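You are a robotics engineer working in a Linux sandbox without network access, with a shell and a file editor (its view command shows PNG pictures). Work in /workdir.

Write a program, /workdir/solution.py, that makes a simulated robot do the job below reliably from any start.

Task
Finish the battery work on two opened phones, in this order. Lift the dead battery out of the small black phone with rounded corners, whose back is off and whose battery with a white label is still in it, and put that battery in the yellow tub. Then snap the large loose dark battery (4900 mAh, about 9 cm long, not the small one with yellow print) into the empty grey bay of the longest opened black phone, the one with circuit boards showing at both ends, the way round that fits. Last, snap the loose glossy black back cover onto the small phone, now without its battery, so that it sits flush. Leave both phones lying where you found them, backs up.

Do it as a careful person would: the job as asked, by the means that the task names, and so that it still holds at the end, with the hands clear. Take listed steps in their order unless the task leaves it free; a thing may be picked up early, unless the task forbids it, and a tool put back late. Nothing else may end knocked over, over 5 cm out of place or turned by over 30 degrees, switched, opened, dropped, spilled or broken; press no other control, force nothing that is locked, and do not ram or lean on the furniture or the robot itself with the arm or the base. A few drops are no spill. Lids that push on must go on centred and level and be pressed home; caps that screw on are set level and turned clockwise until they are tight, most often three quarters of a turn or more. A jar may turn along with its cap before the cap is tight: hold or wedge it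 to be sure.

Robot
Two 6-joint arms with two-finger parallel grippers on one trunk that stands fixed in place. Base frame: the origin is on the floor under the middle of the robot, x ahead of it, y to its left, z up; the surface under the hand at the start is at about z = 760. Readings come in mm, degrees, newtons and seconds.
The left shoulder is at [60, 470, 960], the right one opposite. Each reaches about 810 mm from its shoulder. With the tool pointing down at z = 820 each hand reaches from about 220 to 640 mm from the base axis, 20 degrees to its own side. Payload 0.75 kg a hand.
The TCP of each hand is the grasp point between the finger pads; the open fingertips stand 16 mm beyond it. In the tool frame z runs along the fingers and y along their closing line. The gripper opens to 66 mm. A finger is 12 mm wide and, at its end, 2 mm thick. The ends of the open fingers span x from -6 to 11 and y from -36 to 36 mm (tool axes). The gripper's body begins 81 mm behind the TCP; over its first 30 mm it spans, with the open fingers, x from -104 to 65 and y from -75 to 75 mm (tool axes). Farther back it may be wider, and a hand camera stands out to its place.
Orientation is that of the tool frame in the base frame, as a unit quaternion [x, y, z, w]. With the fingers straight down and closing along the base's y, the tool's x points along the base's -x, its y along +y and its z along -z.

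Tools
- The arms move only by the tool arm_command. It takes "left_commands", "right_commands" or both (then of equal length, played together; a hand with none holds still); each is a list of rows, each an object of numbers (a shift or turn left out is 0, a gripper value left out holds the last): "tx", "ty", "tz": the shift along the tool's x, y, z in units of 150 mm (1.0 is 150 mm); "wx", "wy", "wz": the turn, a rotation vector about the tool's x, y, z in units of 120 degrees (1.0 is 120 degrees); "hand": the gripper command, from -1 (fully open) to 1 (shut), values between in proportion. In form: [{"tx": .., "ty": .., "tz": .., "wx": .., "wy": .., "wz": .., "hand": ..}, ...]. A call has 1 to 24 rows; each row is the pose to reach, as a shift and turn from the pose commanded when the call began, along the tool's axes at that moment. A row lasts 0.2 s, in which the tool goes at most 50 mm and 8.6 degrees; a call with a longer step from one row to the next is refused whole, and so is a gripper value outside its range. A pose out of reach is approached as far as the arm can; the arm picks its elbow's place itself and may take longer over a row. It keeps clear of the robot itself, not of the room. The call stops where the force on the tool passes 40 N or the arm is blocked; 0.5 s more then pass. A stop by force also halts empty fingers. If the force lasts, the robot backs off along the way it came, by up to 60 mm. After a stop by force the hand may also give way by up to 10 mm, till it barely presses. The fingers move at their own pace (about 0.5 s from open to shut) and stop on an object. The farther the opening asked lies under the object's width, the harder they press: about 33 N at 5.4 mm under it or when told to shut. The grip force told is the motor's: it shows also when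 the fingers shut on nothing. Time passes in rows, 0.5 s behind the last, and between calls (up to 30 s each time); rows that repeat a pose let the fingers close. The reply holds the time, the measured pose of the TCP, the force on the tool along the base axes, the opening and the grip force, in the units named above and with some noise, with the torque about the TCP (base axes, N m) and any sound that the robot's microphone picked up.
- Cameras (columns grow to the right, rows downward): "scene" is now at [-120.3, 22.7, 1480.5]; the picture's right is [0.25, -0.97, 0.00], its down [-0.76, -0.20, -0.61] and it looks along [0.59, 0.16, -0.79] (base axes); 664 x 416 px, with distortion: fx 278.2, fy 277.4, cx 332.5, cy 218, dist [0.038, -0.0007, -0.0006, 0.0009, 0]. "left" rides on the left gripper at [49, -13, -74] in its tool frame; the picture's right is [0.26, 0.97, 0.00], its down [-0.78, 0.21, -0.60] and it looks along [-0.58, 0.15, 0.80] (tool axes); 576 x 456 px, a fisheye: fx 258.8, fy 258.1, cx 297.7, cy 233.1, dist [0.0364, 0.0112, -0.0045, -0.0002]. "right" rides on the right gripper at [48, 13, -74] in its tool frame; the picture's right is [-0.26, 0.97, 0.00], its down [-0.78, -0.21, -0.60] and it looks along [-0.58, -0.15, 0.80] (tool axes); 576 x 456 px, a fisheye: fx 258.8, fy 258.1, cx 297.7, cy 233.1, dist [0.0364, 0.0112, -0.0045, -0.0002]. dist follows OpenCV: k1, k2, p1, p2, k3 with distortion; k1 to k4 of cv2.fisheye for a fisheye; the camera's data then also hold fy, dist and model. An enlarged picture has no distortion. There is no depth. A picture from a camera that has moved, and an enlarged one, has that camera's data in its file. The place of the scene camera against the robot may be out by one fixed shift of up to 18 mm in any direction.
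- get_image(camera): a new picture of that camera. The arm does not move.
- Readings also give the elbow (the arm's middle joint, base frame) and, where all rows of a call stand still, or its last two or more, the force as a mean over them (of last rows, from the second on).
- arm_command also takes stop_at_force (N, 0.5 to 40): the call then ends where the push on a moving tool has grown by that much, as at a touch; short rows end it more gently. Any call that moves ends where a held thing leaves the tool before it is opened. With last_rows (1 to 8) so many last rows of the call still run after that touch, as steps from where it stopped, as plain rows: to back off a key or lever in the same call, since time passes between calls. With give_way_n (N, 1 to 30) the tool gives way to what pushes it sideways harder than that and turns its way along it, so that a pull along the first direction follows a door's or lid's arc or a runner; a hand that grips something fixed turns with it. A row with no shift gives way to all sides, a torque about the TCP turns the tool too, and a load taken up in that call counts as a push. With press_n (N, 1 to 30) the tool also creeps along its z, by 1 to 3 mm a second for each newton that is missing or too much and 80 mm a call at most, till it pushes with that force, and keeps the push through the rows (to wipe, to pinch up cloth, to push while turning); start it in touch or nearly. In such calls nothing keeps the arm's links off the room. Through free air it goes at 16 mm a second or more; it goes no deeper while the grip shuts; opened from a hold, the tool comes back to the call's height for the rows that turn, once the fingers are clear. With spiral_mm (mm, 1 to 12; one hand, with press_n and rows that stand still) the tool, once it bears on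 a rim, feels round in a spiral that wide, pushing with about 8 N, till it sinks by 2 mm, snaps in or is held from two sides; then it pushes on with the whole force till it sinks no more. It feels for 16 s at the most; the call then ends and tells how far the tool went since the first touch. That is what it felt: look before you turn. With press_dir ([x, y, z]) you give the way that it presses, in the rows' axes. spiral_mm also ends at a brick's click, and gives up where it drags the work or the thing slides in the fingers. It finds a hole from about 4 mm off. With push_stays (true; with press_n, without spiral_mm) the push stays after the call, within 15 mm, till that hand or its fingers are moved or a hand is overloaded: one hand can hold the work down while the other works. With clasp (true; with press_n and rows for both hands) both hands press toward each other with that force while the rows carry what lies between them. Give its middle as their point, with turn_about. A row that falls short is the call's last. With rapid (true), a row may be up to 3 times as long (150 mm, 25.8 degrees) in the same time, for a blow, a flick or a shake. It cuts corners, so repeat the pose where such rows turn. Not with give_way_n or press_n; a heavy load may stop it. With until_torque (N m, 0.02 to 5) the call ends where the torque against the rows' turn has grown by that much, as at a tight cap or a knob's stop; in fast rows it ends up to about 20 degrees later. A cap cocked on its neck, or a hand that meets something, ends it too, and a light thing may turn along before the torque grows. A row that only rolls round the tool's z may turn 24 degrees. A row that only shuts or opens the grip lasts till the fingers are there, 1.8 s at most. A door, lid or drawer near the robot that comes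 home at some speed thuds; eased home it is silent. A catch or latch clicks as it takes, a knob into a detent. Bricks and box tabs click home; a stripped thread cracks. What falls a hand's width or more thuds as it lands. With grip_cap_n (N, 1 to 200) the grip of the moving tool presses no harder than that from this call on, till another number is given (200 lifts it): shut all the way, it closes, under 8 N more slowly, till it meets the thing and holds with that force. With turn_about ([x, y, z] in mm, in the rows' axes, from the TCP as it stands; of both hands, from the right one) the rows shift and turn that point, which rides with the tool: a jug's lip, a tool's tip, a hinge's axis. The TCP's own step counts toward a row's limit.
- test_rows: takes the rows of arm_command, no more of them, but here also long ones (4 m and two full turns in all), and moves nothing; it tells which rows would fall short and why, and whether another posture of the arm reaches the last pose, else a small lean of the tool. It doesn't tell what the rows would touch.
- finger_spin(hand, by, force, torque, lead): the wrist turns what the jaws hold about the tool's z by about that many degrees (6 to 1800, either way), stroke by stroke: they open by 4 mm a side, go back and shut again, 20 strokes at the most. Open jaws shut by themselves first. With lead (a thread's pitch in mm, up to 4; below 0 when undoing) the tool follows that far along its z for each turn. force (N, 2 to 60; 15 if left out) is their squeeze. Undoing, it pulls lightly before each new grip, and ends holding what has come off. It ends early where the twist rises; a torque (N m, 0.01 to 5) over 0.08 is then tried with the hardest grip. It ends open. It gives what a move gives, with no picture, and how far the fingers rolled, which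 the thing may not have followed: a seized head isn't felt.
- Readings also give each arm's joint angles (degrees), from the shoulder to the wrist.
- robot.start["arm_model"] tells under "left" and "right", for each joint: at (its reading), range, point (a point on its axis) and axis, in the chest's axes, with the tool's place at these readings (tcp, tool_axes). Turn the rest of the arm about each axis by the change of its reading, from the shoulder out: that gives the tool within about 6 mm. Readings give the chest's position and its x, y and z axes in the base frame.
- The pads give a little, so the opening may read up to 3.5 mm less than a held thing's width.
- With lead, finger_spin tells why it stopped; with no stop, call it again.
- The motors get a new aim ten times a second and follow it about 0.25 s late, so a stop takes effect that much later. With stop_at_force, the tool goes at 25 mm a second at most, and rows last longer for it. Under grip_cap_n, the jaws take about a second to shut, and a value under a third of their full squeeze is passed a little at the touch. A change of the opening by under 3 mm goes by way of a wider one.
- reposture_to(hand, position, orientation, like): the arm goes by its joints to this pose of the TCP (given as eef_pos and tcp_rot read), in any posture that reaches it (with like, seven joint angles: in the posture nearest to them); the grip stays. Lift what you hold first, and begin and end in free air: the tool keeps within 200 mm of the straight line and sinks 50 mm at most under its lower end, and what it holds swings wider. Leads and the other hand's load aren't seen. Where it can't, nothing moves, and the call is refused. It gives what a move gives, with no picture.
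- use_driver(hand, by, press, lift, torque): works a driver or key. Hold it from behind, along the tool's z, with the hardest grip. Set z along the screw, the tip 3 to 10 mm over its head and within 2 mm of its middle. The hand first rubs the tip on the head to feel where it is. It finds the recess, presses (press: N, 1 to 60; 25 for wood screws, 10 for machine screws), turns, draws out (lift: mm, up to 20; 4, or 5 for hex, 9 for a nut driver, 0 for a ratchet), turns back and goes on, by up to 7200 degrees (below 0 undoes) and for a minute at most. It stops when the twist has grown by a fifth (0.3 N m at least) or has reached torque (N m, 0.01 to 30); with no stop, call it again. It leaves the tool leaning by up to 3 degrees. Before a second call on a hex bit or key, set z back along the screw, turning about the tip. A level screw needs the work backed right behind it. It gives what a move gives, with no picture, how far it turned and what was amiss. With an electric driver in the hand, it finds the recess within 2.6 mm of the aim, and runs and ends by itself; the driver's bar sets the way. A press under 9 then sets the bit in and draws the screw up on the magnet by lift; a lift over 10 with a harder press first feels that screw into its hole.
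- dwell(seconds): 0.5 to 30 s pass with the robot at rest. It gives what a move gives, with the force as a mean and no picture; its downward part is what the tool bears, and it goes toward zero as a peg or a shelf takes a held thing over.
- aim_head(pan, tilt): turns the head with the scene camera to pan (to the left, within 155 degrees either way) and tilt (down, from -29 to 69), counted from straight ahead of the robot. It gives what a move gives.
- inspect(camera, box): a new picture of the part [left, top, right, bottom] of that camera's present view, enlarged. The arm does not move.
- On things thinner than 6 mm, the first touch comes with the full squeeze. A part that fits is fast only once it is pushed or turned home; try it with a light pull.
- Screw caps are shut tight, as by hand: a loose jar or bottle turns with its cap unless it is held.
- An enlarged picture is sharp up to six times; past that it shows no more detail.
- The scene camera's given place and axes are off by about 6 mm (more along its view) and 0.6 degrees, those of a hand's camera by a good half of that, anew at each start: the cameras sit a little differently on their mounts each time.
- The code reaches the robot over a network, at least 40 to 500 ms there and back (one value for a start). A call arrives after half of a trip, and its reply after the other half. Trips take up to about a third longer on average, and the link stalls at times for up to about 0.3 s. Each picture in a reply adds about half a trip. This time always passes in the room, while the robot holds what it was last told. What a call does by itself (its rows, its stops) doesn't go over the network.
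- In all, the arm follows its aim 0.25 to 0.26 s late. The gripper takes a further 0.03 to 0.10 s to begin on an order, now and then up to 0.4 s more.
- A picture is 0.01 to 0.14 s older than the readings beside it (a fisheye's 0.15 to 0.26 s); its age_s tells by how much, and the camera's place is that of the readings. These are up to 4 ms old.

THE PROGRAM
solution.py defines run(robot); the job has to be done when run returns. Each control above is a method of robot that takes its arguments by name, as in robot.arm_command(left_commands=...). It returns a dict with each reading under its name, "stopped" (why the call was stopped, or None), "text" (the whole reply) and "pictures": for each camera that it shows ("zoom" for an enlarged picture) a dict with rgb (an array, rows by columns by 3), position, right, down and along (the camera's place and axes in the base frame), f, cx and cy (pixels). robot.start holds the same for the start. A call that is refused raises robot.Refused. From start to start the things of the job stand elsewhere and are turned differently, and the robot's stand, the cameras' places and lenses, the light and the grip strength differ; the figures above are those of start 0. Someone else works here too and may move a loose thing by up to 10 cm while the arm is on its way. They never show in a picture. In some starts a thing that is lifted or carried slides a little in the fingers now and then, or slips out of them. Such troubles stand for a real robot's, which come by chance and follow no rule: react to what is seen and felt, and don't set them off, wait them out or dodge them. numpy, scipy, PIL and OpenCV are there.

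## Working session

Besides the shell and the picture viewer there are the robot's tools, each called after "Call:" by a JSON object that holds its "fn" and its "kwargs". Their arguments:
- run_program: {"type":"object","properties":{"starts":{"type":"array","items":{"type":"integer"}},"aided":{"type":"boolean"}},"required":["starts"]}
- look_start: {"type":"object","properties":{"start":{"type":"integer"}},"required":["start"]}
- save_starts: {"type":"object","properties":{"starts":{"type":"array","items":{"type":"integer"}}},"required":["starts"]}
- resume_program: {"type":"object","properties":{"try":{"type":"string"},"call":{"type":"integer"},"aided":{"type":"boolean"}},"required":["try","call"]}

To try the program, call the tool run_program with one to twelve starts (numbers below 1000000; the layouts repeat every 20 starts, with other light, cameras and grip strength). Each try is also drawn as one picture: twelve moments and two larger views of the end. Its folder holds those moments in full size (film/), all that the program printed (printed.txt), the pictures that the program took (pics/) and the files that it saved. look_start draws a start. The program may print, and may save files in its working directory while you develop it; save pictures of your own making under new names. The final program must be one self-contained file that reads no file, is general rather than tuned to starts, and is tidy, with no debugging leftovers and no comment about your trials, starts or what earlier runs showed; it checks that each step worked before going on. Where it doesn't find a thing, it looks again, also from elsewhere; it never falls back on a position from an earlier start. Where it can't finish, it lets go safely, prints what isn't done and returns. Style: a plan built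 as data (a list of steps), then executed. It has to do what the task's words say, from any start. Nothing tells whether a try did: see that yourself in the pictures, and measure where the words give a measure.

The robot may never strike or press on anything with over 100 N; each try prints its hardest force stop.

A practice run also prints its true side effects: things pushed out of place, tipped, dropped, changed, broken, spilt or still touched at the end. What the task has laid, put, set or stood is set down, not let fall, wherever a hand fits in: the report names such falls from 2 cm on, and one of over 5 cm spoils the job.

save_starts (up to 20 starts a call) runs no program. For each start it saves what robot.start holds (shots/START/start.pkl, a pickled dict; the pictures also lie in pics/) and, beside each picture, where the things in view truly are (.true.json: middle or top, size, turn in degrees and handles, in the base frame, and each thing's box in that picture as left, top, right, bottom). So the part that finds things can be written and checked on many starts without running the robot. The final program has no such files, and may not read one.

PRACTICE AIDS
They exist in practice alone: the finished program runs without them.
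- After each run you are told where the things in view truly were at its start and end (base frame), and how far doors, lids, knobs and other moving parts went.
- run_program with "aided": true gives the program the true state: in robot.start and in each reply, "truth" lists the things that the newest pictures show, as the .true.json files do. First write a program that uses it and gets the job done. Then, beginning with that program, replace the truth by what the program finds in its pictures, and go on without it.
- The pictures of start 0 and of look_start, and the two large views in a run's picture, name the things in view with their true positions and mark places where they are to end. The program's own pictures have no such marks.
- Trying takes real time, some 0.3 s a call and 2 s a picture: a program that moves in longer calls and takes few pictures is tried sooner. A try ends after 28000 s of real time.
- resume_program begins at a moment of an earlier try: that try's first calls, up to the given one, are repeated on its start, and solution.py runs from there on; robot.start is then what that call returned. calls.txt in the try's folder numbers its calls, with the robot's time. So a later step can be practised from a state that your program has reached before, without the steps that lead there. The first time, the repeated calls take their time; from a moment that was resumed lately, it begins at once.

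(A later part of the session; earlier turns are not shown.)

```bash
cd /workdir && ls && wc -l src/*.py && cat runs/049_start116/out.txt | head -120
```

```text
__pycache__
an1.py
an2.py
an3.py
an4.py
ba.py
build.sh
cal.pkl
cal.py
cal2.py
cases.txt
core.py
dev.py
dev_solution.py
e1.py
e2.py
ed.py
edge0.py
ex.py
fcal.py
lib0.py
loc0.py
mont.py
o.txt
pics
plot.py
poses7.pkl
rep.py
runs
sc.py
shots
snaps.py
solution.py
src
src_old
src_v36
src_v45
start0
t0.py
t1.py
t10.py
t11.py
t2.py
t3.py
t4.py
t5.py
t6.py
t7.py
t8.py
t9.py
tab.py
v
vis0.py
   84 src/a_head.py
  219 src/b_vision.py
   72 src/c_things.py
   95 src/d_bench.py
  232 src/e_arm.py
  264 src/f_work.py
  323 src/g_steps.py
 1289 total
  2 grip left 40 40.0
  3 t6.7 move left [ 330.  390. 1040.    0.  -21.    0.] miss [-0.6 -0.5  6.  -0.4  0.  -0. ] F [-0.9, 0.9, 0.2] w 40.0 
  5 grip right 40 40.0
  6 t12.2 move right [ 330. -390. 1040.    0.  -21.    0.] miss [-1.1 -1.8  3.2  0.3  0.4  0.1] F [1.6, 0.8, 3.0] w 40.0 
Done: get both hands and their cameras ready
>> put_in_tub call 7
     locate S yellow tub ok [378.5 -35.4 760.   -0.    0.   90.4] d [-0. -0. -0.  0.] scores [0.88] seen 1.00 cpu 0.1
     locate S dead battery ok [405.6 104.  764.2  -0.   -0.  -89.7] d  scores [0.97] seen 1.00 cpu 1.5
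     locate S long phone ok [ 422.  -225.5  760.    -0.     0.   155.4] d [ 0.  0. -0. -0.] scores [0.86] seen 1.00 cpu 0.1
     locate S small phone ok [417.5 104.5 760.   -0.   -0.  -89.7] d [ 0.  0.  0. -0.] scores [0.97] seen 0.63 cpu 0.1
     locate S large battery ok [ 269.6 -196.1  760.    -0.     0.     0.3] d [ 0. -0. -0.  0.] scores [1.0] seen 1.00 cpu 0.1
     locate S back cover ok [277.3 123.7 760.   -0.    0.    0.6] d  scores [0.91] seen 1.00 cpu 1.5
  head [  0.     0.   -12.86  -0.11   0.14   0.  ]
>> pick call 14
  grasp left [ 0.  0.  0.  0.  0. 90.] (42, np.True_) cpu 0.3
  15 grip left 53 53.0
  16 t33.9 move left [405.6 104.  869.2  -0.   -0.    0.3] miss [-4.1  2.  -9.1  1.   0.9  0.2] F [4.7, -5.9, -0.6] w 53.0 
  17 look left tip [407.7 106.2 859.5   0.5  -0.9  -2.4] derr [ 6.2  0.2 -0.6 -0.5 -1.8 -2.9] area 17976 cpu 0.3 
     locate H small phone ok [417.6 104.4 760.   -0.    0.  -89.7] d [ 0.1 -0.1 -0.   0. ] scores [1.0] seen 0.66 cpu 0.1
     locate H dead battery ok [405.5 104.5 765.2   0.    0.  -89.6] d [-0.1  0.5  1.   0.1] scores [0.9] seen 1.00 cpu 0.2
  grasp left [ 0.  0.  0.  0.  0. 90.] (42, np.True_) cpu 0.2
  18 t37.8 move left [405.5 104.5 791.2   0.    0.    0.4] miss [ 1.3  0.5  0.9 -0.2  0.  -0. ] F [-0.4, 0.0, 0.8] w 53.0 
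  19 look left tip [406.2 105.  792.1  -0.2  -0.    0.3] derr [-0.6 -0.1  0.  -0.  -0.  -0.1] area 9163 cpu 0.1 
     locate H small phone ok [417.5 104.4 760.   -0.    0.  -89.7] d [-0.1  0.  -0.  -0. ] scores [1.0] seen 0.58 cpu 0.1
     locate H dead battery ok [405.3 104.3 765.2  -0.    0.  -89.6] d [-0.2 -0.2 -0.  -0. ] scores [0.82] seen 1.00 cpu 0.2
  20 t40.7 move left [405.3 104.3 774.4  -0.    0.    0.4] miss [-1.3  0.6 -0.2 -0.1 -0.2 -0. ] F [3.1, -2.9, -1.1] w 53.0 
    21 nudge miss [-0.8  0.4 -0.1 -0.  -0.4 -0.1] F [4.6, -3.2, 0.1]
    22 nudge miss [-0.7  0.4 -0.1 -0.1 -0.4 -0.1] F [3.5, -3.8, 0.2]
  23 t47.2 move left [405.3 104.3 763.7  -0.    0.    0.4] miss [ 0.1 -0.7  1.2 -0.3 -0.3 -0. ] F [-2.2, 1.6, -1.5] w 53.0 {'free': False, 'pace': 1.2}
  24 look left tip [405.1 103.5 764.9  -0.1  -0.2   0.2] derr [-0.2 -0.1 -0.   0.2  0.1 -0.2] area 5941 cpu 0.1 
     locate H small phone ok [417.5 104.1 760.   -0.    0.  -89.7] d [-0.  -0.2 -0.   0. ] scores [0.97] seen 0.53 cpu 0.1
     locate H dead battery ok [405.5 104.  764.2  -0.    0.  -89.7] d [ 0.2 -0.3 -1.  -0.1] scores [0.9] seen 0.98 cpu 0.2
   SOUND 25 heard: pop 'pop'
  25 grip left 0 40.8
   SOUND 26 heard: snap 'snap'
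  26 t51.8 move left [404.9 103.6 788.9  -0.1  -0.2   0.2] miss [-1.5  1.2 -7.7  0.8  0.6  0. ] F [7.7, -7.8, -4.0] w 40.8 
   TRUE dead battery {'centre': [397.0, 101.0, 783.0], 'yaw': -90.0, 'tilt': 1, 'foot_top_z': [780.0, 785.0]}
   TRUE yellow tub {'centre': [370.0, -40.0, 790.0], 'yaw': -90.0, 'tilt': 0, 'foot_top_z': [760.0, 820.0]}
  27 t55.0 move left [403.5 104.8 844.7   0.7   0.4   0.2] miss [ 0.2 -0.3  0.4 -0.  -0.1  0. ] F [-1.3, 0.9, -4.0] w 40.8 
   STOP 28 stopped in row 8 (left hand): the held thing left the tool; the commanded pose is now the measured one {'left_contact_force': [16.6, -25.5, -2.8], 'left_gripper_width': 0.0, 'left_finger_force': 25.8, 'right_contact_force': [-1.6, -0.6, -2.4], 'right_gripper_width': 40.0, 'right_finger_force': 0.1}
   SOUND 28 heard: pop 'pop'
   TRUE dead battery {'centre': [378.0, -40.0, 764.0], 'yaw': -53.0, 'tilt': 0, 'foot_top_z': [762.0, 766.0]}
   TRUE yellow tub {'centre': [370.0, -40.0, 790.0], 'yaw': -90.0, 'tilt': 0, 'foot_top_z': [760.0, 820.0]}
Trouble: stopped in row 8 (left hand): the held thing left the tool; the commanded pose is now the measured one
  29 grip left 0 0.0
  30 t60.8 move left [376.9 -18.1 855.   -6.   -4.    1. ] miss [ 2.1 -2.8 17.7 -2.1 -1.2 -0.2] F [6.5, -9.2, 0.2] w 0.0 
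  31 t65.9 move left [ 330.  390. 1040.    0.  -21.    0.] miss [ 0.8  3.6  6.1 -2.6 -1.  -0. ] F [-4.0, 0.6, 2.8] w 0.0 
>> put_in_tub call 31
     locate S yellow tub ok [378.5 -35.9 760.   -0.    0.   90.3] d [ 0.1 -0.5 -0.  -0.1] scores [0.9] seen 1.00 cpu 0.1
     locate S dead battery NOT FOUND [386.5 -35.8 762.   -0.    0.  -52.2] d  scores [0.56, 0.64] seen 1.00 cpu 2.2
     locate S upturned battery ok [343.9  78.6 760.    0.   -0.    7.7] d  scores [0.76] seen 0.75 cpu 1.1
     locate S long phone ok [ 422.  -225.5  760.    -0.     0.   155.4] d [ 0. -0.  0. -0.] scores [0.87] seen 1.00 cpu 0.1
     locate S small phone NOT FOUND [ 609.1 -162.1  760.     0.     0.    89.2] d [ 191.7 -266.2    0.   178.9] scores [0.15, 0.45, 0.45] seen 1.00 cpu 2.2
     locate S large battery ok [ 269.6 -196.1  760.    -0.     0.     0.3] d [0. 0. 0. 0.] scores [1.0] seen 1.00 cpu 0.1
     locate S back cover ok [277.3 123.7 760.   -0.    0.    0.6] d [ 0. -0. -0.  0.] scores [0.91] seen 1.00 cpu 0.1
  head [  0.     0.   -12.86  -0.11   0.14   0.  ]
  39 grip right 66 66.0
  40 t80.6 move right [378.5 -35.9 860.    0.    0.    0. ] miss [-9.3  1.2 -7.1 -0.9  0.6 -0. ] F [1.2, 1.6, 0.4] w 66.0 
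  41 look right tip [378.8 -33.  853.5  -2.9   0.4   0.3] derr [ 9.6  1.7  0.6 -2.1 -0.2  0.3] area 24283 cpu 0.2 
     locate H yellow tub ok [378.7 -36.1 760.    0.    0.   90.2] d [ 0.1 -0.2 -0.  -0.1] scores [0.87] seen 0.79 cpu 0.1
  42 look right tip [379.2 -33.  853.4  -2.9   0.3   0.3] derr [ 0.4 -0.1 -0.1 -0.  -0.1  0. ] area 24706 cpu 0.2 
  tub filled True
  43 t86.6 move right [ 330. -390. 1040.    0.  -21.    0.] miss [ 0.3  0.2  7.4  0.8 -0.7 -0. ] F [-4.8, -4.6, -2.9] w 66.0 
   TRUE dead battery {'centre': [378.0, -40.0, 764.0], 'yaw': -53.0, 'tilt': 0, 'foot_top_z': [762.0, 766.0]}
   TRUE yellow tub {'centre': [370.0, -40.0, 790.0], 'yaw': -90.0, 'tilt': 0, 'foot_top_z': [760.0, 820.0]}
Done: lift the dead battery out and put it in the tub
>> snap_in call 43
     locate S yellow tub ok [378.5 -35.9 760.   -0.    0.   90.3] d [-0.1  0.1  0.   0.1] scores [0.9] seen 1.00 cpu 0.1
     locate S long phone ok [ 422.  -225.5  760.    -0.     0.   155.4] d [-0. -0. -0.  0.] scores [0.86] seen 1.00 cpu 0.1
     locate S small phone NOT FOUND [ 591.3 -162.1  760.     0.     0.    89.2] d [ 173.9 -266.3    0.   178.9] scores [0.15, 0.47, 0.47] seen 1.00 cpu 2.3
     locate S large battery ok [ 269.6 -196.1  760.    -0.     0.     0.3] d [-0. -0.  0.  0.] scores [1.0] seen 1.00 cpu 0.1
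     locate S back cover ok [277.3 123.7 760.   -0.    0.    0.6] d [-0.  0.  0. -0.] scores [0.9] seen 1.00 cpu 0.1
  head [  0.     0.   -12.86  -0.11   0.14   0.  ]
>> pick call 50
  grasp right [  0.   0.   0.   0.   0. -90.] (62, np.True_) cpu 0.1
  51 t97.1 move right [ 269.6 -196.1  865.    -0.     0.   -89.7] miss [-4.  -1.9 -3.7 -0.7  0.4 -0.3] F [2.4, 4.2, -2.3] w 66.0 
  52 look right tip [ 267.8 -197.6  861.1   -0.4    1.1  -89.4] derr [ 2.3  0.4 -0.2  0.3  0.6  0.6] area 16002 cpu 0.3 
     locate H large battery ok [ 269.7 -196.2  760.    -0.     0.     0.3] d [ 0.1 -0.   0.   0. ] scores [1.0] seen 1.00 cpu 0.1
  grasp right [  0.   0.   0.   0.   0. -90.] (62, np.True_) cpu 0.1
  53 t100.6 move right [ 269.7 -196.2  786.    -0.     0.   -89.7] miss [-2.1 -3.6  0.1 -0.5  0.2  0.2] F [0.3, -2.1, -1.5] w 66.0 
  54 look right tip [ 267.1 -199.2  786.    -0.3    0.5  -89.4] derr [-0.5  0.5 -0.1  0.2  0.2  0.1] area 6521 cpu 0.1 
     locate H large battery ok [ 269.6 -196.1  760.    -0.     0.     0.3] d [-0.  0.  0. -0.] scores [1.0] seen 0.98 cpu 0.1
  55 t103.2 move right [ 269.6 -196.1  769.5   -0.     0.   -89.7] miss [-0.   0.6  0.9 -0.   0.2  0.2] F [-1.7, -0.6, -0.9] w 66.0 
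  56 t106.7 move right [ 269.6 -196.1  758.5   -0.     0.   -89.7] miss [-1.1 -0.4  1.7 -0.1  0.1  0.2] F [1.7, 1.0, 8.2] w 66.0 {'free': False, 'pace': 1.2}
  57 look right tip [ 268.  -196.2  760.6    0.     0.3  -89.3] derr [-0.6  0.3  0.4  0.1  0.2  0.2] area 4136 cpu 0.1 
     locate H large battery ok [ 269.6 -196.3  760.    -0.     0.     0.4] d [-0.  -0.1  0.   0.1] scores [0.98] seen 0.93 cpu 0.1
  58 grip right 0 61.0
  59 t110.9 move right [ 267.8 -195.8  784.7    0.1    0.4  -89.5] miss [-0.3 -0.6 -0.4 -0.1 -0.   0. ] F [3.7, 3.9, -2.3] w 61.0 
   TRUE large battery {'centre': [258.0, -200.0, 786.0], 'yaw': 0.0, 'tilt': 0, 'foot_top_z': [783.0, 788.0]}
   TRUE long phone {'centre': [412.0, -230.0, 764.0], 'yaw': 155.0, 'tilt': 0, 'foot_top_z': [760.0, 768.0]}
>> lay_on_seat call 59
     hold large battery [ 0.1  -0.11 -0.5  -0.06 -0.11 89.78] score 0.99
  61 look right tip [ 267.7 -196.3  783.9    0.    -0.2  -89.6] derr [ 0.1  0.1 -0.4 -0.  -0.5 -0.1] area 6941 cpu 0.2 
  63 t120.2 move right [ 384.9 -241.4  792.1   -0.1    0.1   65.6] miss [-1.7 -1.2 -3.2 -0.2  0.5 -0.1] F [2.1, 1.4, -1.4] w 61.0 
     hold large battery [ 0.08 -0.1  -0.54 -0.03 -0.11 89.76] score 0.98
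  65 look right tip [ 382.7 -244.2  789.    -0.7    0.8   65.3] derr [-0.6 -1.5  0.1 -0.4  0.2 -0.2] area 11296 cpu 0.2 
     locate H long phone ok [ 422.3 -225.8  760.    -0.     0.   155.4] d [ 0.4 -0.3 -0.  -0. ] scores [0.9] seen 0.53 cpu 0.1
  66 t123.7 move right [ 428.6 -216.7  784.1   -0.1    0.1   65.6] miss [-0.5  0.2 -0.4 -0.1  0.1  0.2] F [0.6, 0.5, -1.1] w 61.0 
     hold large battery [ 0.1  -0.12 -0.54  0.   -0.11 89.74] score 0.93
  68 look right tip [ 427.8 -216.2  783.7   -0.1    0.2   65.8] derr [-0.3  0.3 -0.1  0.   0.  -0. ] area 14682 cpu 0.2 
     locate H long phone NOT FOUND [ 422.2 -225.7  760.    -0.     0.   155.3] d [-0.1  0.   0.  -0.1] scores [0.57] seen 0.23 cpu 0.1
  69 t126.5 move right [ 428.6 -216.7  774.1   -0.1    0.    65.6] miss [-0.5 -0.7 -1.8  0.1  0.  -0.1] F [-5.0, -2.5, -2.1] w 61.0 
    70 nudge miss [-0.7 -0.2 -1.6  0.3  0.1 -0. ] F [2.2, 1.0, -1.0]
    71 nudge miss [ 0.9  0.4 -1.2  0.4 -0.2  0. ] F [-4.8, -3.2, -1.5]
    72 nudge miss [-0.   1.6 -0.5  0.5  0.  -0.2] F [1.0, 2.2, -0.8]
    73 nudge miss [ 0.2  0.3 -0.1  0.  -0.1  0.1] F [-1.7, -3.1, -0.6]
  74 t135.7 move right [ 428.6 -216.7  766.6   -0.1    0.    65.6] miss [ 0.7  0.5  1.4  0.2 -0.4  0. ] F [-0.3, 0.5, 0.9] w 61.0 {'free': False, 'pace': 1.2}
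     hold large battery [-0.18 -0.09 -0.36  0.01 -0.07 89.85] score 0.85
  76 look right tip [ 429.1 -216.1  768.     0.2   -0.3   65.8] derr [-0.2  0.1  0.   0.  -0.   0.1] area 13871 cpu 0.1 
     locate H long phone ok [ 422.2 -225.6  760.    -0.     0.   155.3] d [-0.1  0.2  0.  -0. ] scores [0.98] seen 0.42 cpu 0.1
  release at [-0.4  -0.4   4.68 -0.35  0.21  0.28]
  77 grip right 68.0 66.0
  78 t140.0 move right [ 429.2 -215.9  790.2    0.2   -0.3   65.7] miss [-0.2 -0.  -0.4 -0.1 -0.2  0.1] F [1.1, 0.4, -0.9] w 66.0 
   TRUE large battery {'centre': [417.0, -220.0, 766.0], 'yaw': 155.0, 'tilt': 0, 'foot_top_z': [764.0, 768.0]}
   TRUE long phone {'centre': [411.0, -229.0, 764.0], 'yaw': 155.0, 'tilt': 0, 'foot_top_z': [760.0, 768.0]}
  79 look right tip [ 428.9 -216.1  789.8    0.1   -0.6   65.7] derr [-0.2 -0.2 -0.  -0.1 -0.1 -0.1] area 12725 cpu 0.1 
     locate H long phone ok [ 420.5 -224.8  760.    -0.    -0.   155.4] d [-1.7  0.8  0.   0. ] scores [0.97] seen 0.52 cpu 0.1
     locate H large battery ok [ 426.7 -215.7  764.    -0.     0.   155.6] d [-1.9  0.7  1.   0.3] scores [0.92] seen 1.00 cpu 0.2
  80 grip right 0 0.0
  81 t144.3 move right [ 426.7 -215.7  776.5    0.1   -0.6   65.7] miss [ 0.6  1.4  0.6  0.1 -0.   0.1] F [-1.7, -0.8, -1.4] w 0.0 
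```

```bash
cd /workdir && cat src/g_steps.py
```

```text
# ---------------------------------------------------------------- handling

CARRY = 24          # how high things are carried over what they lay on or go onto


def grasps(thing, height):
    """The ways to grip a thing across its sides, as tip poses in its frame, each with its width and awkwardness."""
    for yaw, pitch, share in product((90, -90, 0, 180), range(-30, 31, 10), (0, -0.15, 0.15, -0.3, 0.3)):
        width, length = thing.size[:2] if yaw % 180 else thing.size[1::-1]
        if width < 63:
            at = flat(0, 0, 0, yaw) @ pose((share * length, 0, height + abs(pitch) / 12), (0, pitch, 0))
            yield at, width, abs(pitch) + 30 * abs(share) + width - thing.size[0]


def choose_grasp(cell, arms, job):
    """The hand, grasp and width that leave most room where the part lies and where it goes."""
    place, options = cell.places[job.part], []
    under = [thing for thing, at in cell.others(job.part) if at[2, 3] + thing.size[2] < place[2, 3] + 3.5]
    overhangs = any(base.size[0] < job.part.size[0] for base in cell.under(job.part, place))
    for grasp, width, cost in grasps(job.part, 2.5 if overhangs else 0):
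        points, start = hand_points(min(width + 11, 66)), place @ grasp
        cost += 5 * max(7 - cell.clearance(carry(start, points), job.part, *under), 0) + abs(yaw_of(start)) / 90
        for arm in arms:
            end = job.seat(cell) @ grasp
            if job.base is TUB:
                end, crowding = arm.leaning(pose(end[:3, 3], turn_of(start))), 0
            else:
                crowding = 5 * max(7 - cell.clearance(carry(end, points), job.part, job.base), 0)
            beyond = arm.stretch(end) > arm.REACH
            options.append((cost + crowding + 500 * beyond + arm.stretch(start) / 100, arm, grasp, width, end))
    for _, arm, grasp, width, end in sorted(options, key=lambda option: option[0]):
        if arm.reaches(place @ grasp) and (arm.stretch(end) > arm.REACH or arm.reaches(end)):
            return arm, grasp, width, arm.stretch(end) <= arm.REACH
    raise Trouble(f"the {job.part.name} is out of reach")


def pick(cell, job):
    """Grips the part and lifts it off. Gives the arm that holds it."""
    part, arms = job.part, cell.arms
    for height in (105, 26, 26, 26):
        arm, grasp, width, all_the_way = choose_grasp(cell, arms, job)
        arms = [arm]
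        if abs(arm.opening - min(width + 11, 66)) > 1:
            arm.grip(width + 11)
        cell.travel(arm, arm.leaning(raised(cell.places[part] @ grasp, height)))
        if cell.see(arm, part) and height < 100:
            break
    for allowed in (1.6, 1.6, 2, 2.5):
        arm.hover(raised(cell.places[part] @ grasp, part.size[2] + 5))
        arm.lower(cell.places[part] @ grasp)
        if not cell.see(arm, part):
            raise Trouble(f"the {part.name} has moved")
        if gap(arm.tip, cell.places[part] @ grasp)[2] < allowed:
            break
    else:
        raise Trouble(f"the fingers do not get down beside the {part.name}")
    arm.grip(0)
    if not -4 < arm.opening - width < 2:
        arm.grip(width + 11)
        raise Trouble(f"the fingers did not close on the {part.name}")
    hold = inv(arm.tip) @ cell.places[part]
    arm.load, arm.hold = part, pose((hold[0, 3], 0, hold[2, 3]), turn_of(inv(grasp)))
    if part is DEAD_BATTERY and cell.link.catch != "pop":
        lever_out(cell, arm)
    else:
        arm.move(raised(arm.tip, CARRY))
    if not all_the_way:
        set_down(cell, arm, cell.middle)
        raise Trouble(f"the {part.name} is laid down for the other hand")
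    return arm


def lever_out(cell, arm):
    """Tips the gripped battery till the phone's head bears on the bench and the catch lets go, then lifts it."""
    start, bed = arm.tip, arm.tip @ arm.hold
    arm.move(bed @ pose((0, 0, 7), (-10, 0, 0)) @ inv(arm.hold), free=False)
    arm.bear(7, until="pop")
    arm.move(raised(start, CARRY))
    if cell.link.catch != "pop" and not cell.locate(cell.look(arm), SMALL_PHONE):
        arm.hover(raised(start, 8))
        arm.lower(start)
        release(cell, arm, bed)
        raise Trouble("the small phone came up with its battery")


def release(cell, arm, place):
    """Opens the fingers just enough; the load is expected to come to rest at `place`."""
    cell.places[arm.load], arm.load = place, None
    arm.grip(arm.opening + 7)


def lowered(arm, goal, z):
    """The pose under `goal` at which the hand or its load first touches a floor at this height."""
    points = np.vstack([hand_points(arm.opening), arm.load.corners(arm.hold)])
    return raised(goal, z - carry(goal, points)[:, 2].min())


def set_down(cell, arm, near):
    """Lays a hand's load on the free part of the bench that is nearest to `near`."""
    yaw, bulk = yaw_of(arm.tip @ arm.hold), cell.bulk(arm)
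    spots = [flat(near[0, 3] + x, near[1, 3] + y, TABLE_Z, yaw) for x, y in product(range(-160, 161, 20), repeat=2)
             if near[0, 3] + x > min(cell.middle[0, 3], near[0, 3]) - 25]

    def cost(spot):
        room = cell.clearance(carry(spot @ inv(arm.hold), bulk), *cell.lost)
        return norm(gap(spot, near)[:2]) + 20 * max(12 - room, 0)

    for spot in sorted(spots, key=cost):
        goal = spot @ inv(arm.hold)
        if arm.reaches(goal, spare=3):
            cell.travel(arm, raised(goal, CARRY + 5))
            arm.move(lowered(arm, goal, TABLE_Z + 10))
            arm.lower(lowered(arm, goal, TABLE_Z))
            return release(cell, arm, spot)
    raise Trouble(f"there is no room to lay the {arm.load.name} down")


def clear_hands(cell):
    """Lays down what a hand still holds, notes where a load was lost, and parks both hands."""
    for arm in cell.arms:
        if arm.load:
            arm.grip(0)
            if arm.opening < 3:
                last = arm.tip @ arm.hold
                cell.places[arm.load], arm.load = flat(*last[:2, 3], TABLE_Z, yaw_of(last)), None
            else:
                set_down(cell, arm, cell.places[arm.load])
        cell.park(arm)


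def pose_in_tub(cell, arm):
    """The tip pose that rests the load on the tub's floor with the hand farthest from its walls."""
    tub, options = cell.places[TUB], []
    bulk = np.vstack([hand_points(arm.opening + 7), arm.load.corners(arm.hold)])
    for yaw in range(0, 360, 15):
        centred = lowered(arm, arm.leaning(tub @ flat(0, 0, 80, yaw) @ inv(arm.hold)), TABLE_Z + 2)
        if arm.reaches(centred):
            sweep = abs(arm.solve(centred, arm.angles)[5] - arm.angles[5])
            for x, y in product(range(-18, 19, 3), repeat=2):
                goal = pose((x, y, 0)) @ centred
                room = TUB.distance(tub, carry(goal, bulk), inside=True)
                options.append((goal, room - sweep / 50 - max(arm.stretch(goal) - arm.REACH, 0) / 4))
    if not options:
        raise Trouble("the tub is out of reach")
    return best_of(options)[0]


def lay_in_tub(cell, arm):
    for _ in range(3):
        cell.travel(arm, arm.leaning(raised(pose_in_tub(cell, arm), 77)))
        if cell.see(arm, TUB):
            break
    goal = pose_in_tub(cell, arm)
    arm.move(arm.leaning(raised(goal, 70)))
    arm.move(raised(goal, 14))
    arm.lower(goal)
    release(cell, arm, arm.tip @ arm.hold)
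    cell.rise(arm)


def vantage(cell, arm, view, base, goal):
    """A pose near `goal` from which the hand's camera sees most of `base` past the load."""
    bulk, options = cell.bulk(arm), []
    for distance, angle in product((30, 50, 70), range(0, 360, 30)):
        spot = pose(carry(flat(0, 0, CARRY, angle), np.array([distance, 0, 0]))) @ goal
        share = view.posed(spot @ arm.mount).share(base.edges, cell.places[base])
        crowding = max(15 - cell.clearance(carry(spot, bulk), base), 0) + max(arm.stretch(spot) - arm.REACH, 0)
        options.append((spot, min(share, 0.6) - (distance + spot[0, 3]) / 1000 - crowding / 20))
    return next((spot for spot, _ in ranked(options) if arm.reaches(spot, spare=3)), raised(goal, CARRY))


def lay_on_seat(cell, arm, job):
    """Brings the held part down on its seat, again if it lands off the middle, presses it on and lets go."""
    def goal():
        seat = job.seat(cell)
        return raised(seat, TABLE_Z + max(job.base.floors) - seat[2, 3]) @ inv(arm.hold)

    view = cell.look(arm)
    for _ in range(3):
        cell.travel(arm, vantage(cell, arm, view, job.base, goal()))
        if cell.see(arm, job.base):
            break
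    cell.travel(arm, raised(goal(), 16))
    cell.locate(cell.look(arm), job.base)
    drift = np.zeros(3)
    for allowed in (1, 1.2, 1.5, 2, 3):
        arm.hover(pose((0, 0, 6) - drift) @ goal())
        arm.lower(pose(-drift) @ goal())
        cell.locate(cell.look(arm), job.base)
        miss = gap(arm.tip @ arm.hold, job.seat(cell))
        if cell.link.catch == "snap" or max(norm(miss[:2]), abs(miss[5])) < allowed:
            if not job.sunk:
                arm.bear(20, until="snap")
            release(cell, arm, job.seat(cell))
            return arm.move(raised(arm.tip, 22))
        drift[:2] += 0.3 * miss[:2].clip(-2, 2)
    raise Trouble(f"the {job.part.name} does not come down on its seat")


def press_home(cell, arm, job):
    """Presses a part with the shut fingertips till it snaps, sliding it onto its seat first if it lies a little off."""
    overshoot = 3 if job.sunk else 0.5      # the walls of a bay stop the part
    for _ in range(5):
        cell.see(arm, job.part)
        miss = job.miss(cell)
        if cell.link.catch == "snap" or norm(miss[:2]) > 12 or abs(miss[5]) > 2.5:
            return
        top = pose(carry(cell.places[job.part], np.array([0, 0, job.part.size[2]])), turn_of(arm.tip))
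        arm.grip(0)
        arm.move(raised(top, 8))
        if norm(miss[:2]) < 1.5 and miss[2] > -1.6:
            arm.lower(raised(top, 4.5))
            arm.bear(30, until="snap")
        else:
            arm.lower(top)
            arm.move(pose((*(miss[:2] + unit(miss[:2]) * overshoot), -4)) @ arm.tip, free=False)
        arm.move(raised(top, 26))
        arm.grip(66)


# ---------------------------------------------------------------- the steps

@dataclass
class Job:
    """A part and its seat in or on a base."""
    part: Thing
    base: Thing
    offset: tuple

    @property
    def sunk(self):
        """Whether the seat lies in a bay, whose rim keeps the gripping fingers out."""
        return self.offset[2] < self.base.size[2]

    def seat(self, cell):
        return cell.places[self.base] @ pose(self.offset)

    def miss(self, cell):
        return gap(self.seat(cell), cell.places[self.part])


def get_ready(cell, _):
    cell.turn_head()
    for arm in cell.arms:
        cell.calibrate_hand(arm)


def has_slipped_into_tub(cell):
    above = flat(*cell.places[TUB][:2, 3], TABLE_Z + 100, 0)
    arm = min(cell.arms, key=lambda arm: arm.stretch(above))
    arm.grip(66)
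    arm.move(arm.leaning(above))
    filled = cell.tub_is_filled(arm)
    cell.park(arm)
    return filled


def put_in_tub(cell, job):
    faces, loose = (DEAD_BATTERY, UPTURNED_BATTERY), cell.link.catch == "pop"
    if loose:       # it may have fallen anywhere, either way up
        cell.lose(*faces)
    cell.survey()
    cell.find(TUB)
    if not loose or not has_slipped_into_tub(cell):
        cell.find(SMALL_PHONE)
        arm = pick(cell, replace(job, part=cell.find(*faces)))
        lay_in_tub(cell, arm)
        if not cell.tub_is_filled(arm):
            raise Trouble(f"the {job.part.name} is not in the tub")
    cell.finish_with(*faces)


def snap_in(cell, job):
    cell.survey()
    cell.find(job.part)
    cell.find(job.base)
    if cell.link.catch != "snap" and norm(job.miss(cell)) < 16:
        arm, grasp = choose_grasp(cell, cell.arms, job)[:2]
        arm.grip(66)
        cell.travel(arm, raised(cell.places[job.part] @ grasp, 105))
        cell.see(arm, job.part)
        cell.travel(arm, raised(cell.places[job.part] @ grasp, 28))
        press_home(cell, arm, job)
    if cell.link.catch != "snap":
        arm = pick(cell, job)
        lay_on_seat(cell, arm, job)
        press_home(cell, arm, job)
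    heard, cell.link.catch = cell.link.catch, None
    if heard != "snap" or norm(job.miss(cell)) > 16:
        raise Trouble(f"the {job.part.name} did not snap in")
    cell.finish_with(job.part)


def make_plan():
    return [
        ("get both hands and their cameras ready", get_ready, None),
        ("lift the dead battery out and put it in the tub", put_in_tub, Job(DEAD_BATTERY, TUB, (0, 0, 2))),
        ("snap the large battery into the long phone", snap_in, Job(NEW_BATTERY, LONG_PHONE, (-2, -11, 3))),
        ("snap the back cover onto the small phone", snap_in, Job(COVER, SMALL_PHONE, (0, 0, 4.2))),
    ]


def succeeds(cell, action, *arguments):
    try:
        action(cell, *arguments)
        return True
    except (Trouble, np.linalg.LinAlgError, cv2.error) as trouble:
        print(f"Trouble: {trouble}")
        return False


def run(robot):
    cell, plan = Cell(robot), make_plan()
    for number, (text, action, job) in enumerate(plan):
        for _ in range(ATTEMPTS):
            done = succeeds(cell, action, job)
            clear = any(succeeds(cell, clear_hands) for _ in range(4))
            if done or not clear:
                break
        if not done:
            print("Not done: " + "; ".join(step[0] for step in plan[number:]))
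            return
        print(f"Done: {text}")
```

```bash
cd /workdir && cat src/e_arm.py
```

```text
# ---------------------------------------------------------------- the hands

TIP = pose((2.5, 0, 16), (0, 180, 0))     # between the fingertips: x away from the camera, z up the fingers


def finger_edges(opening):
    """The outlines of both fingertips as their camera sees them."""
    corners = np.array([(-7.7, 7.85, 14), (-5, 1.38, 0), (-5, -0.21, 0), (5, -0.21, 0), (10.44, 1.25, 16)])
    return np.vstack([lines((corners[::side] + (0, opening / 2, 0)) * (1, side, 1), DARKER) for side in (1, -1)])


def finger_solids(opening):
    corners = np.array([(-7, -1.5, -1), (7, -1.5, -1), (-7, 3, -1), (-21, 37, 70), (31, 3, 70), (-21, 3, 70)])
    return [(corners + (0, opening / 2, 0)) * (1, side, 1) for side in (1, -1)]


def hand_points(opening):
    """Points on the outside of the fingers, their rail, the camera and the motor, in the tip frame."""
    z, heights = np.arange(0, 91, 4), (0, 30, 50, 65)
    outer = opening / 2 + np.interp(z, heights, (1.6, 15, 22, 25))
    fingers = [np.c_[np.interp(z, heights, x), outer * side, z]
               for x in ((-5, -11, -15, -23), (5, 16, 23, 30)) for side in (1, -1)]
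    body = [outline(x, 0, height, width, length, 0, EITHER, spacing=10)[:, :3]
            for x, height, width, length in ((0, 90, 50, 150), (-47, 84, 24, 60), (90, 110, 50, 70))]
    return np.vstack(fingers + body)


def find_fingers(view, opening):
    """How the fingertips, seen against something bright, lie off their place in a view posed in the tip frame."""
    edges = finger_edges(opening)
    shifts = np.mgrid[-13:14, -13:14, -14:15:2].reshape(3, -1).T
    pixels = view.project(edges[:, :3] + shifts[:, None])
    across = unit(view.project(edges[:, :3] + edges[:, 3:6]) - view.project(edges[:, :3]))[:, ::-1] * (-3, 3)
    image = blur(np.log(view.rgb[..., 0] + 20), 3)
    contrast = (sample(image, pixels + across) - sample(image, pixels - across)).sum(1)
    return fit(view, edges, pose(shifts[contrast.argmax()]), np.array([50, 50, 50, 1, 1, 1]), (12, 8, 5, 3, 3))


class Arm:
    """One soft arm. A joint rests `sag` plus or minus `slack` degrees short of its command; it learns both."""
    JOINTS = [0, 1, 3, 4, 5, 6]
    SLACK = np.array([0.15, 1.1, 0.35, 0.1, 0.25, 0.15])
    GIVE = np.array([0, 0.22, 0.25, 0, 0, 0])       # degrees per N m
    SCATTER = np.array([0.08, 0.15, 0.25, 0.12, 0.25, 0.12])
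    CLOSE = np.array([0.5, 0.5, 1.5, 0.7, 0.7, 0.5])   # mm and degrees
    SPARE = np.array([4, 4, 4, 4, 4, 12])           # degrees to keep from each joint's stops
    REACH = 575.0                                   # from the shoulder to the wrist

    def __init__(self, link, side):
        self.link, self.side = link, side
        start = link.start
        model = start["arm_model"][side]
        self.zero, self.limits, self.pivots, axes = (np.array(model[key])[self.JOINTS]
                                                     for key in ("at", "range", "point", "axis"))
        self.axes = unit(axes)
        self.chest = pose(start["chest position"], turn_of(np.array(start["chest axes"]).T))
        self.shoulder = carry(self.chest, self.pivots[1])
        self.zero_tip = pose(model["tcp"], turn_of(np.array(model["tool_axes"]).T)) @ TIP
        self.read(start)
        self.command = flat(*self.reading[:3, 3], 0)
        self.mount = inv(self.reading) @ View(start["pictures"][side]).told
        self.error = np.zeros(6)                # from the tip as read to the true tip
        self.sag, self.slack = np.zeros(6), self.SLACK.copy()
        self.doubt = np.array([np.diag([0.2, (0.2 * slack) ** 2]) for slack in self.SLACK])
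        self.load = self.hold = None            # the thing held and its pose in the tip frame

    def read(self, reply):
        side = self.side
        angles = np.array(reply[side + "_joint angles"])[self.JOINTS]
        tip, rates = self.forward(angles)
        self.angles = angles + np.linalg.pinv(rates[:3]) @ (reply[side + "_eef_pos"] - (tip @ inv(TIP))[:3, 3])
        self.reading = self.forward(self.angles)[0]
        self.opening = reply[side + "_gripper_width"]

    @property
    def tip(self):
        return moved(self.reading, self.error)

    def forward(self, angles):
        """The tip's pose at these joint angles, and its step for a degree of each joint."""
        link, pivots, axes = self.chest, [], []
        for pivot, axis, angle in zip(self.pivots, self.axes, angles - self.zero):
            pivots.append(carry(link, pivot))
            axes.append(link[:3, :3] @ axis)
            link = link @ pose(pivot, axis * angle)
            link[:3, 3] -= link[:3, :3] @ pivot
        tip = link @ self.zero_tip
        return tip, np.c_[np.radians(np.cross(axes, tip[:3, 3] - pivots)), axes].T

    def solve(self, goal, angles):
        """The joint angles near `angles` that bring the true tip to `goal`."""
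        reading = moved(goal, -self.error)
        for _ in range(40):
            tip, rates = self.forward(angles)
            step = np.linalg.solve(rates.T @ rates + 1e-4 * np.eye(6), rates.T @ gap(reading, tip))
            angles = angles + step / max(1, np.abs(step).max() / 20)
            if np.abs(step).max() < 0.01:
                return np.r_[angles[:5], (angles[5] + 180) % 360 - 180]
        raise Trouble(f"the {self.side} hand cannot reach {goal[:3, 3].round()}")

    def stretch(self, goal):
        wrist = carry(moved(goal, -self.error) @ inv(self.zero_tip), self.pivots[4])
        return norm(wrist - self.shoulder)

    def reaches(self, goal, spare=SPARE):
        if self.stretch(goal) > self.REACH:
            return False
        try:
            angles = self.solve(goal, self.angles)
        except Trouble:
            return False
        return bool(np.all((angles > self.limits[:, 0] + spare) & (angles < self.limits[:, 1] - spare)))

    def leaning(self, goal):
        """The pose leant about the tip, toward the shoulder, as far as it takes to bring the wrist within reach."""
        axis = unit(np.cross(goal[:3, 3] - self.shoulder, (0, 0, 1)))
        for angle in range(32):
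            leant = moved(goal, np.r_[0, 0, 0, axis * angle])
            if self.stretch(leant) < self.REACH:
                break
        return leant

    def path(self, goal, angles, pace=25):
        """Joint angles, a row each, on the straight way from `angles` to `goal`, starting and ending gently."""
        reading, rates = self.forward(angles)
        start, end = moved(reading, self.error), self.solve(goal, angles)
        if np.any(end != end.clip(*self.limits.T)):
            raise Trouble(f"the {self.side} hand cannot turn to {goal[:3, 3].round()}")
        tilt = np.cross(start[:3, 2], goal[:3, 2])
        step = np.r_[gap(goal, start)[:3], unit(tilt) * np.degrees(np.arcsin(norm(tilt)))]
        roll = yaw_of(inv(moved(start, step)) @ goal)
        roll += 360 * round((rates[5] @ (end - angles) - roll) / 360)      # the way round that the wrist allows
        length = norm(step[:3]) / pace
        count = int(max(length, np.sqrt(10 * length), norm(step[3:]) / 4, abs(roll) / 5.5)) + 1
        rows = [angles]
        for share in (1 - np.cos(np.arange(1, count + 1) * np.pi / count)) / 2:
            rows.append(self.solve(moved(start, step * share) @ flat(0, 0, 0, roll * share), rows[-1]))
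        return rows[1:]

    def call(self, rows):
        reply = self.link.call("arm_command", **{self.side + "_commands": rows})
        self.read(reply)
        if reply["stopped"]:
            self.command = self.reading
            self.doubt[:, 0, 0] += 0.1
            raise Trouble(reply["stopped"])

    def send(self, aims):
        """Commands these joint angles, a row each."""
        poses = [self.command]
        for aim in aims:
            last = poses[-1]
            step = gap(self.forward(aim)[0], last)
            parts = int(max(norm(step[:3]) / 46, norm(step[3:]) / 8.4)) + 1
            poses += [moved(last, step * (n + 1) / parts) for n in range(parts)]
        for first in range(1, len(poses), 24):
            steps = [TIP @ inv(self.command) @ at @ inv(TIP) for at in poses[first:first + 24]]
            numbers = [np.r_[step[:3, 3] / 150, turn_of(step) / 120].tolist() for step in steps]
            self.call([dict(zip(("tx", "ty", "tz", "wx", "wy", "wz"), row)) for row in numbers])
            self.command = poses[first + len(steps) - 1]

    def move(self, goal, free=True, pace=25, restarts=2):
        """Takes the true tip straight to `goal`, leading each joint by its slack, and lets the joints rest there."""
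        path = [self.angles, *self.path(goal, self.angles, pace)]
        ways = np.sign(np.diff(path, axis=0)) * (np.ptp(path, axis=0) > 0.02)
        aims = path[1:] + self.sag + ways * self.slack
        try:
            self.send([*aims, aims[-1], aims[-1], aims[-1], path[-1] + self.sag])
        except Trouble as stop:
            # In an outstretched arm, the joints' friction alone can read as a force that stops it.
            if restarts and "force" in str(stop) and self.stretch(self.tip) > self.REACH - 25:
                return self.move(goal, free, min(pace, 8), restarts - 1)
            raise
        if free:
            self.learn(aims[-1] - self.angles, ways[-1], self.angles - path[0])

    def nudge(self, goal):
        """A small correction, made by as few joints as will do, since each joint that moves adds its scatter."""
        miss, rates = gap(goal, self.tip) / self.CLOSE, self.forward(self.angles)[1] / self.CLOSE[:, None]
        choices = []
        for used in product((0, 1), repeat=6):
            step = np.linalg.pinv(rates * used) @ miss * used
            cost = norm(miss - rates @ step) ** 2 + 0.3 * norm(rates * used * self.SCATTER) ** 2 + 0.1 * step @ step
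            choices.append((step, -cost))
        step = best_of(choices)[0]
        before, rest = self.angles, self.angles + step + self.sag
        aim = rest + np.sign(step) * self.slack
        self.send([aim, aim, aim, rest])
        self.learn(aim - self.angles, np.sign(step), self.angles - before)

    def hover(self, goal):
        """Goes to `goal` and nudges the tip till it is close."""
        self.move(goal)
        for tries in range(8):
            if np.all(np.abs(gap(goal, self.tip)) < (1.3 + 0.1 * tries) * self.CLOSE):
                return
            self.nudge(goal)

    def lower(self, goal):
        """Goes slowly down to `goal`, or till the hand or its load rests on something."""
        for depth in (1.5, 2, 3):
            before = self.tip[2, 3]
            self.move(raised(goal, -depth), free=False, pace=1.2)
            if self.tip[2, 3] < goal[2, 3] + 1.3 or self.tip[2, 3] > before - 0.4:
                return

    def bear(self, most, until):
        """Bears down ever harder, up to about `most` newtons or till that sound is heard, and eases off again."""
        rates = self.forward(self.angles)[1]
        rest, down = self.angles + self.sag, np.linalg.solve(rates, (0, 0, -1, 0, 0, 0))
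        lead, newton = np.sign(down) * self.slack * (0, 1, 0, 0, 0, 0), -self.GIVE * np.degrees(rates[2]) / 1000
        for first in range(-5, most, 6):
            if self.link.catch != until:
                self.send([rest + lead + newton * force for force in range(first, first + 6)])
        self.send([self.angles + self.sag])

    def learn(self, leads, ways, travel):
        """Updates each joint's sag and slack (a Kalman filter) from how far it stayed behind its command."""
        self.doubt += np.diag([0.01 ** 2 + (0.01 * norm(travel[:3])) ** 2, (0.0005 * norm(travel[:3])) ** 2])
        for n, (lead, way) in enumerate(zip(leads, ways)):
            surprise = lead - self.sag[n] - way * self.slack[n]
            if way * travel[n] > 0.05 or way * surprise > 0:
                spread = self.doubt[n] @ (1, way)
                gain = spread / (spread @ (1, way) + self.SCATTER[n] ** 2)
                self.sag[n] += gain[0] * surprise
                self.slack[n] = np.clip(self.slack[n] + gain[1] * surprise, 0, 2.5 * self.SLACK[n])
                self.doubt[n] -= np.outer(gain, spread)

    def grip(self, opening):
        self.call([{"hand": float(np.clip(1 - opening / 33, -1, 1))}] * 2)
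```

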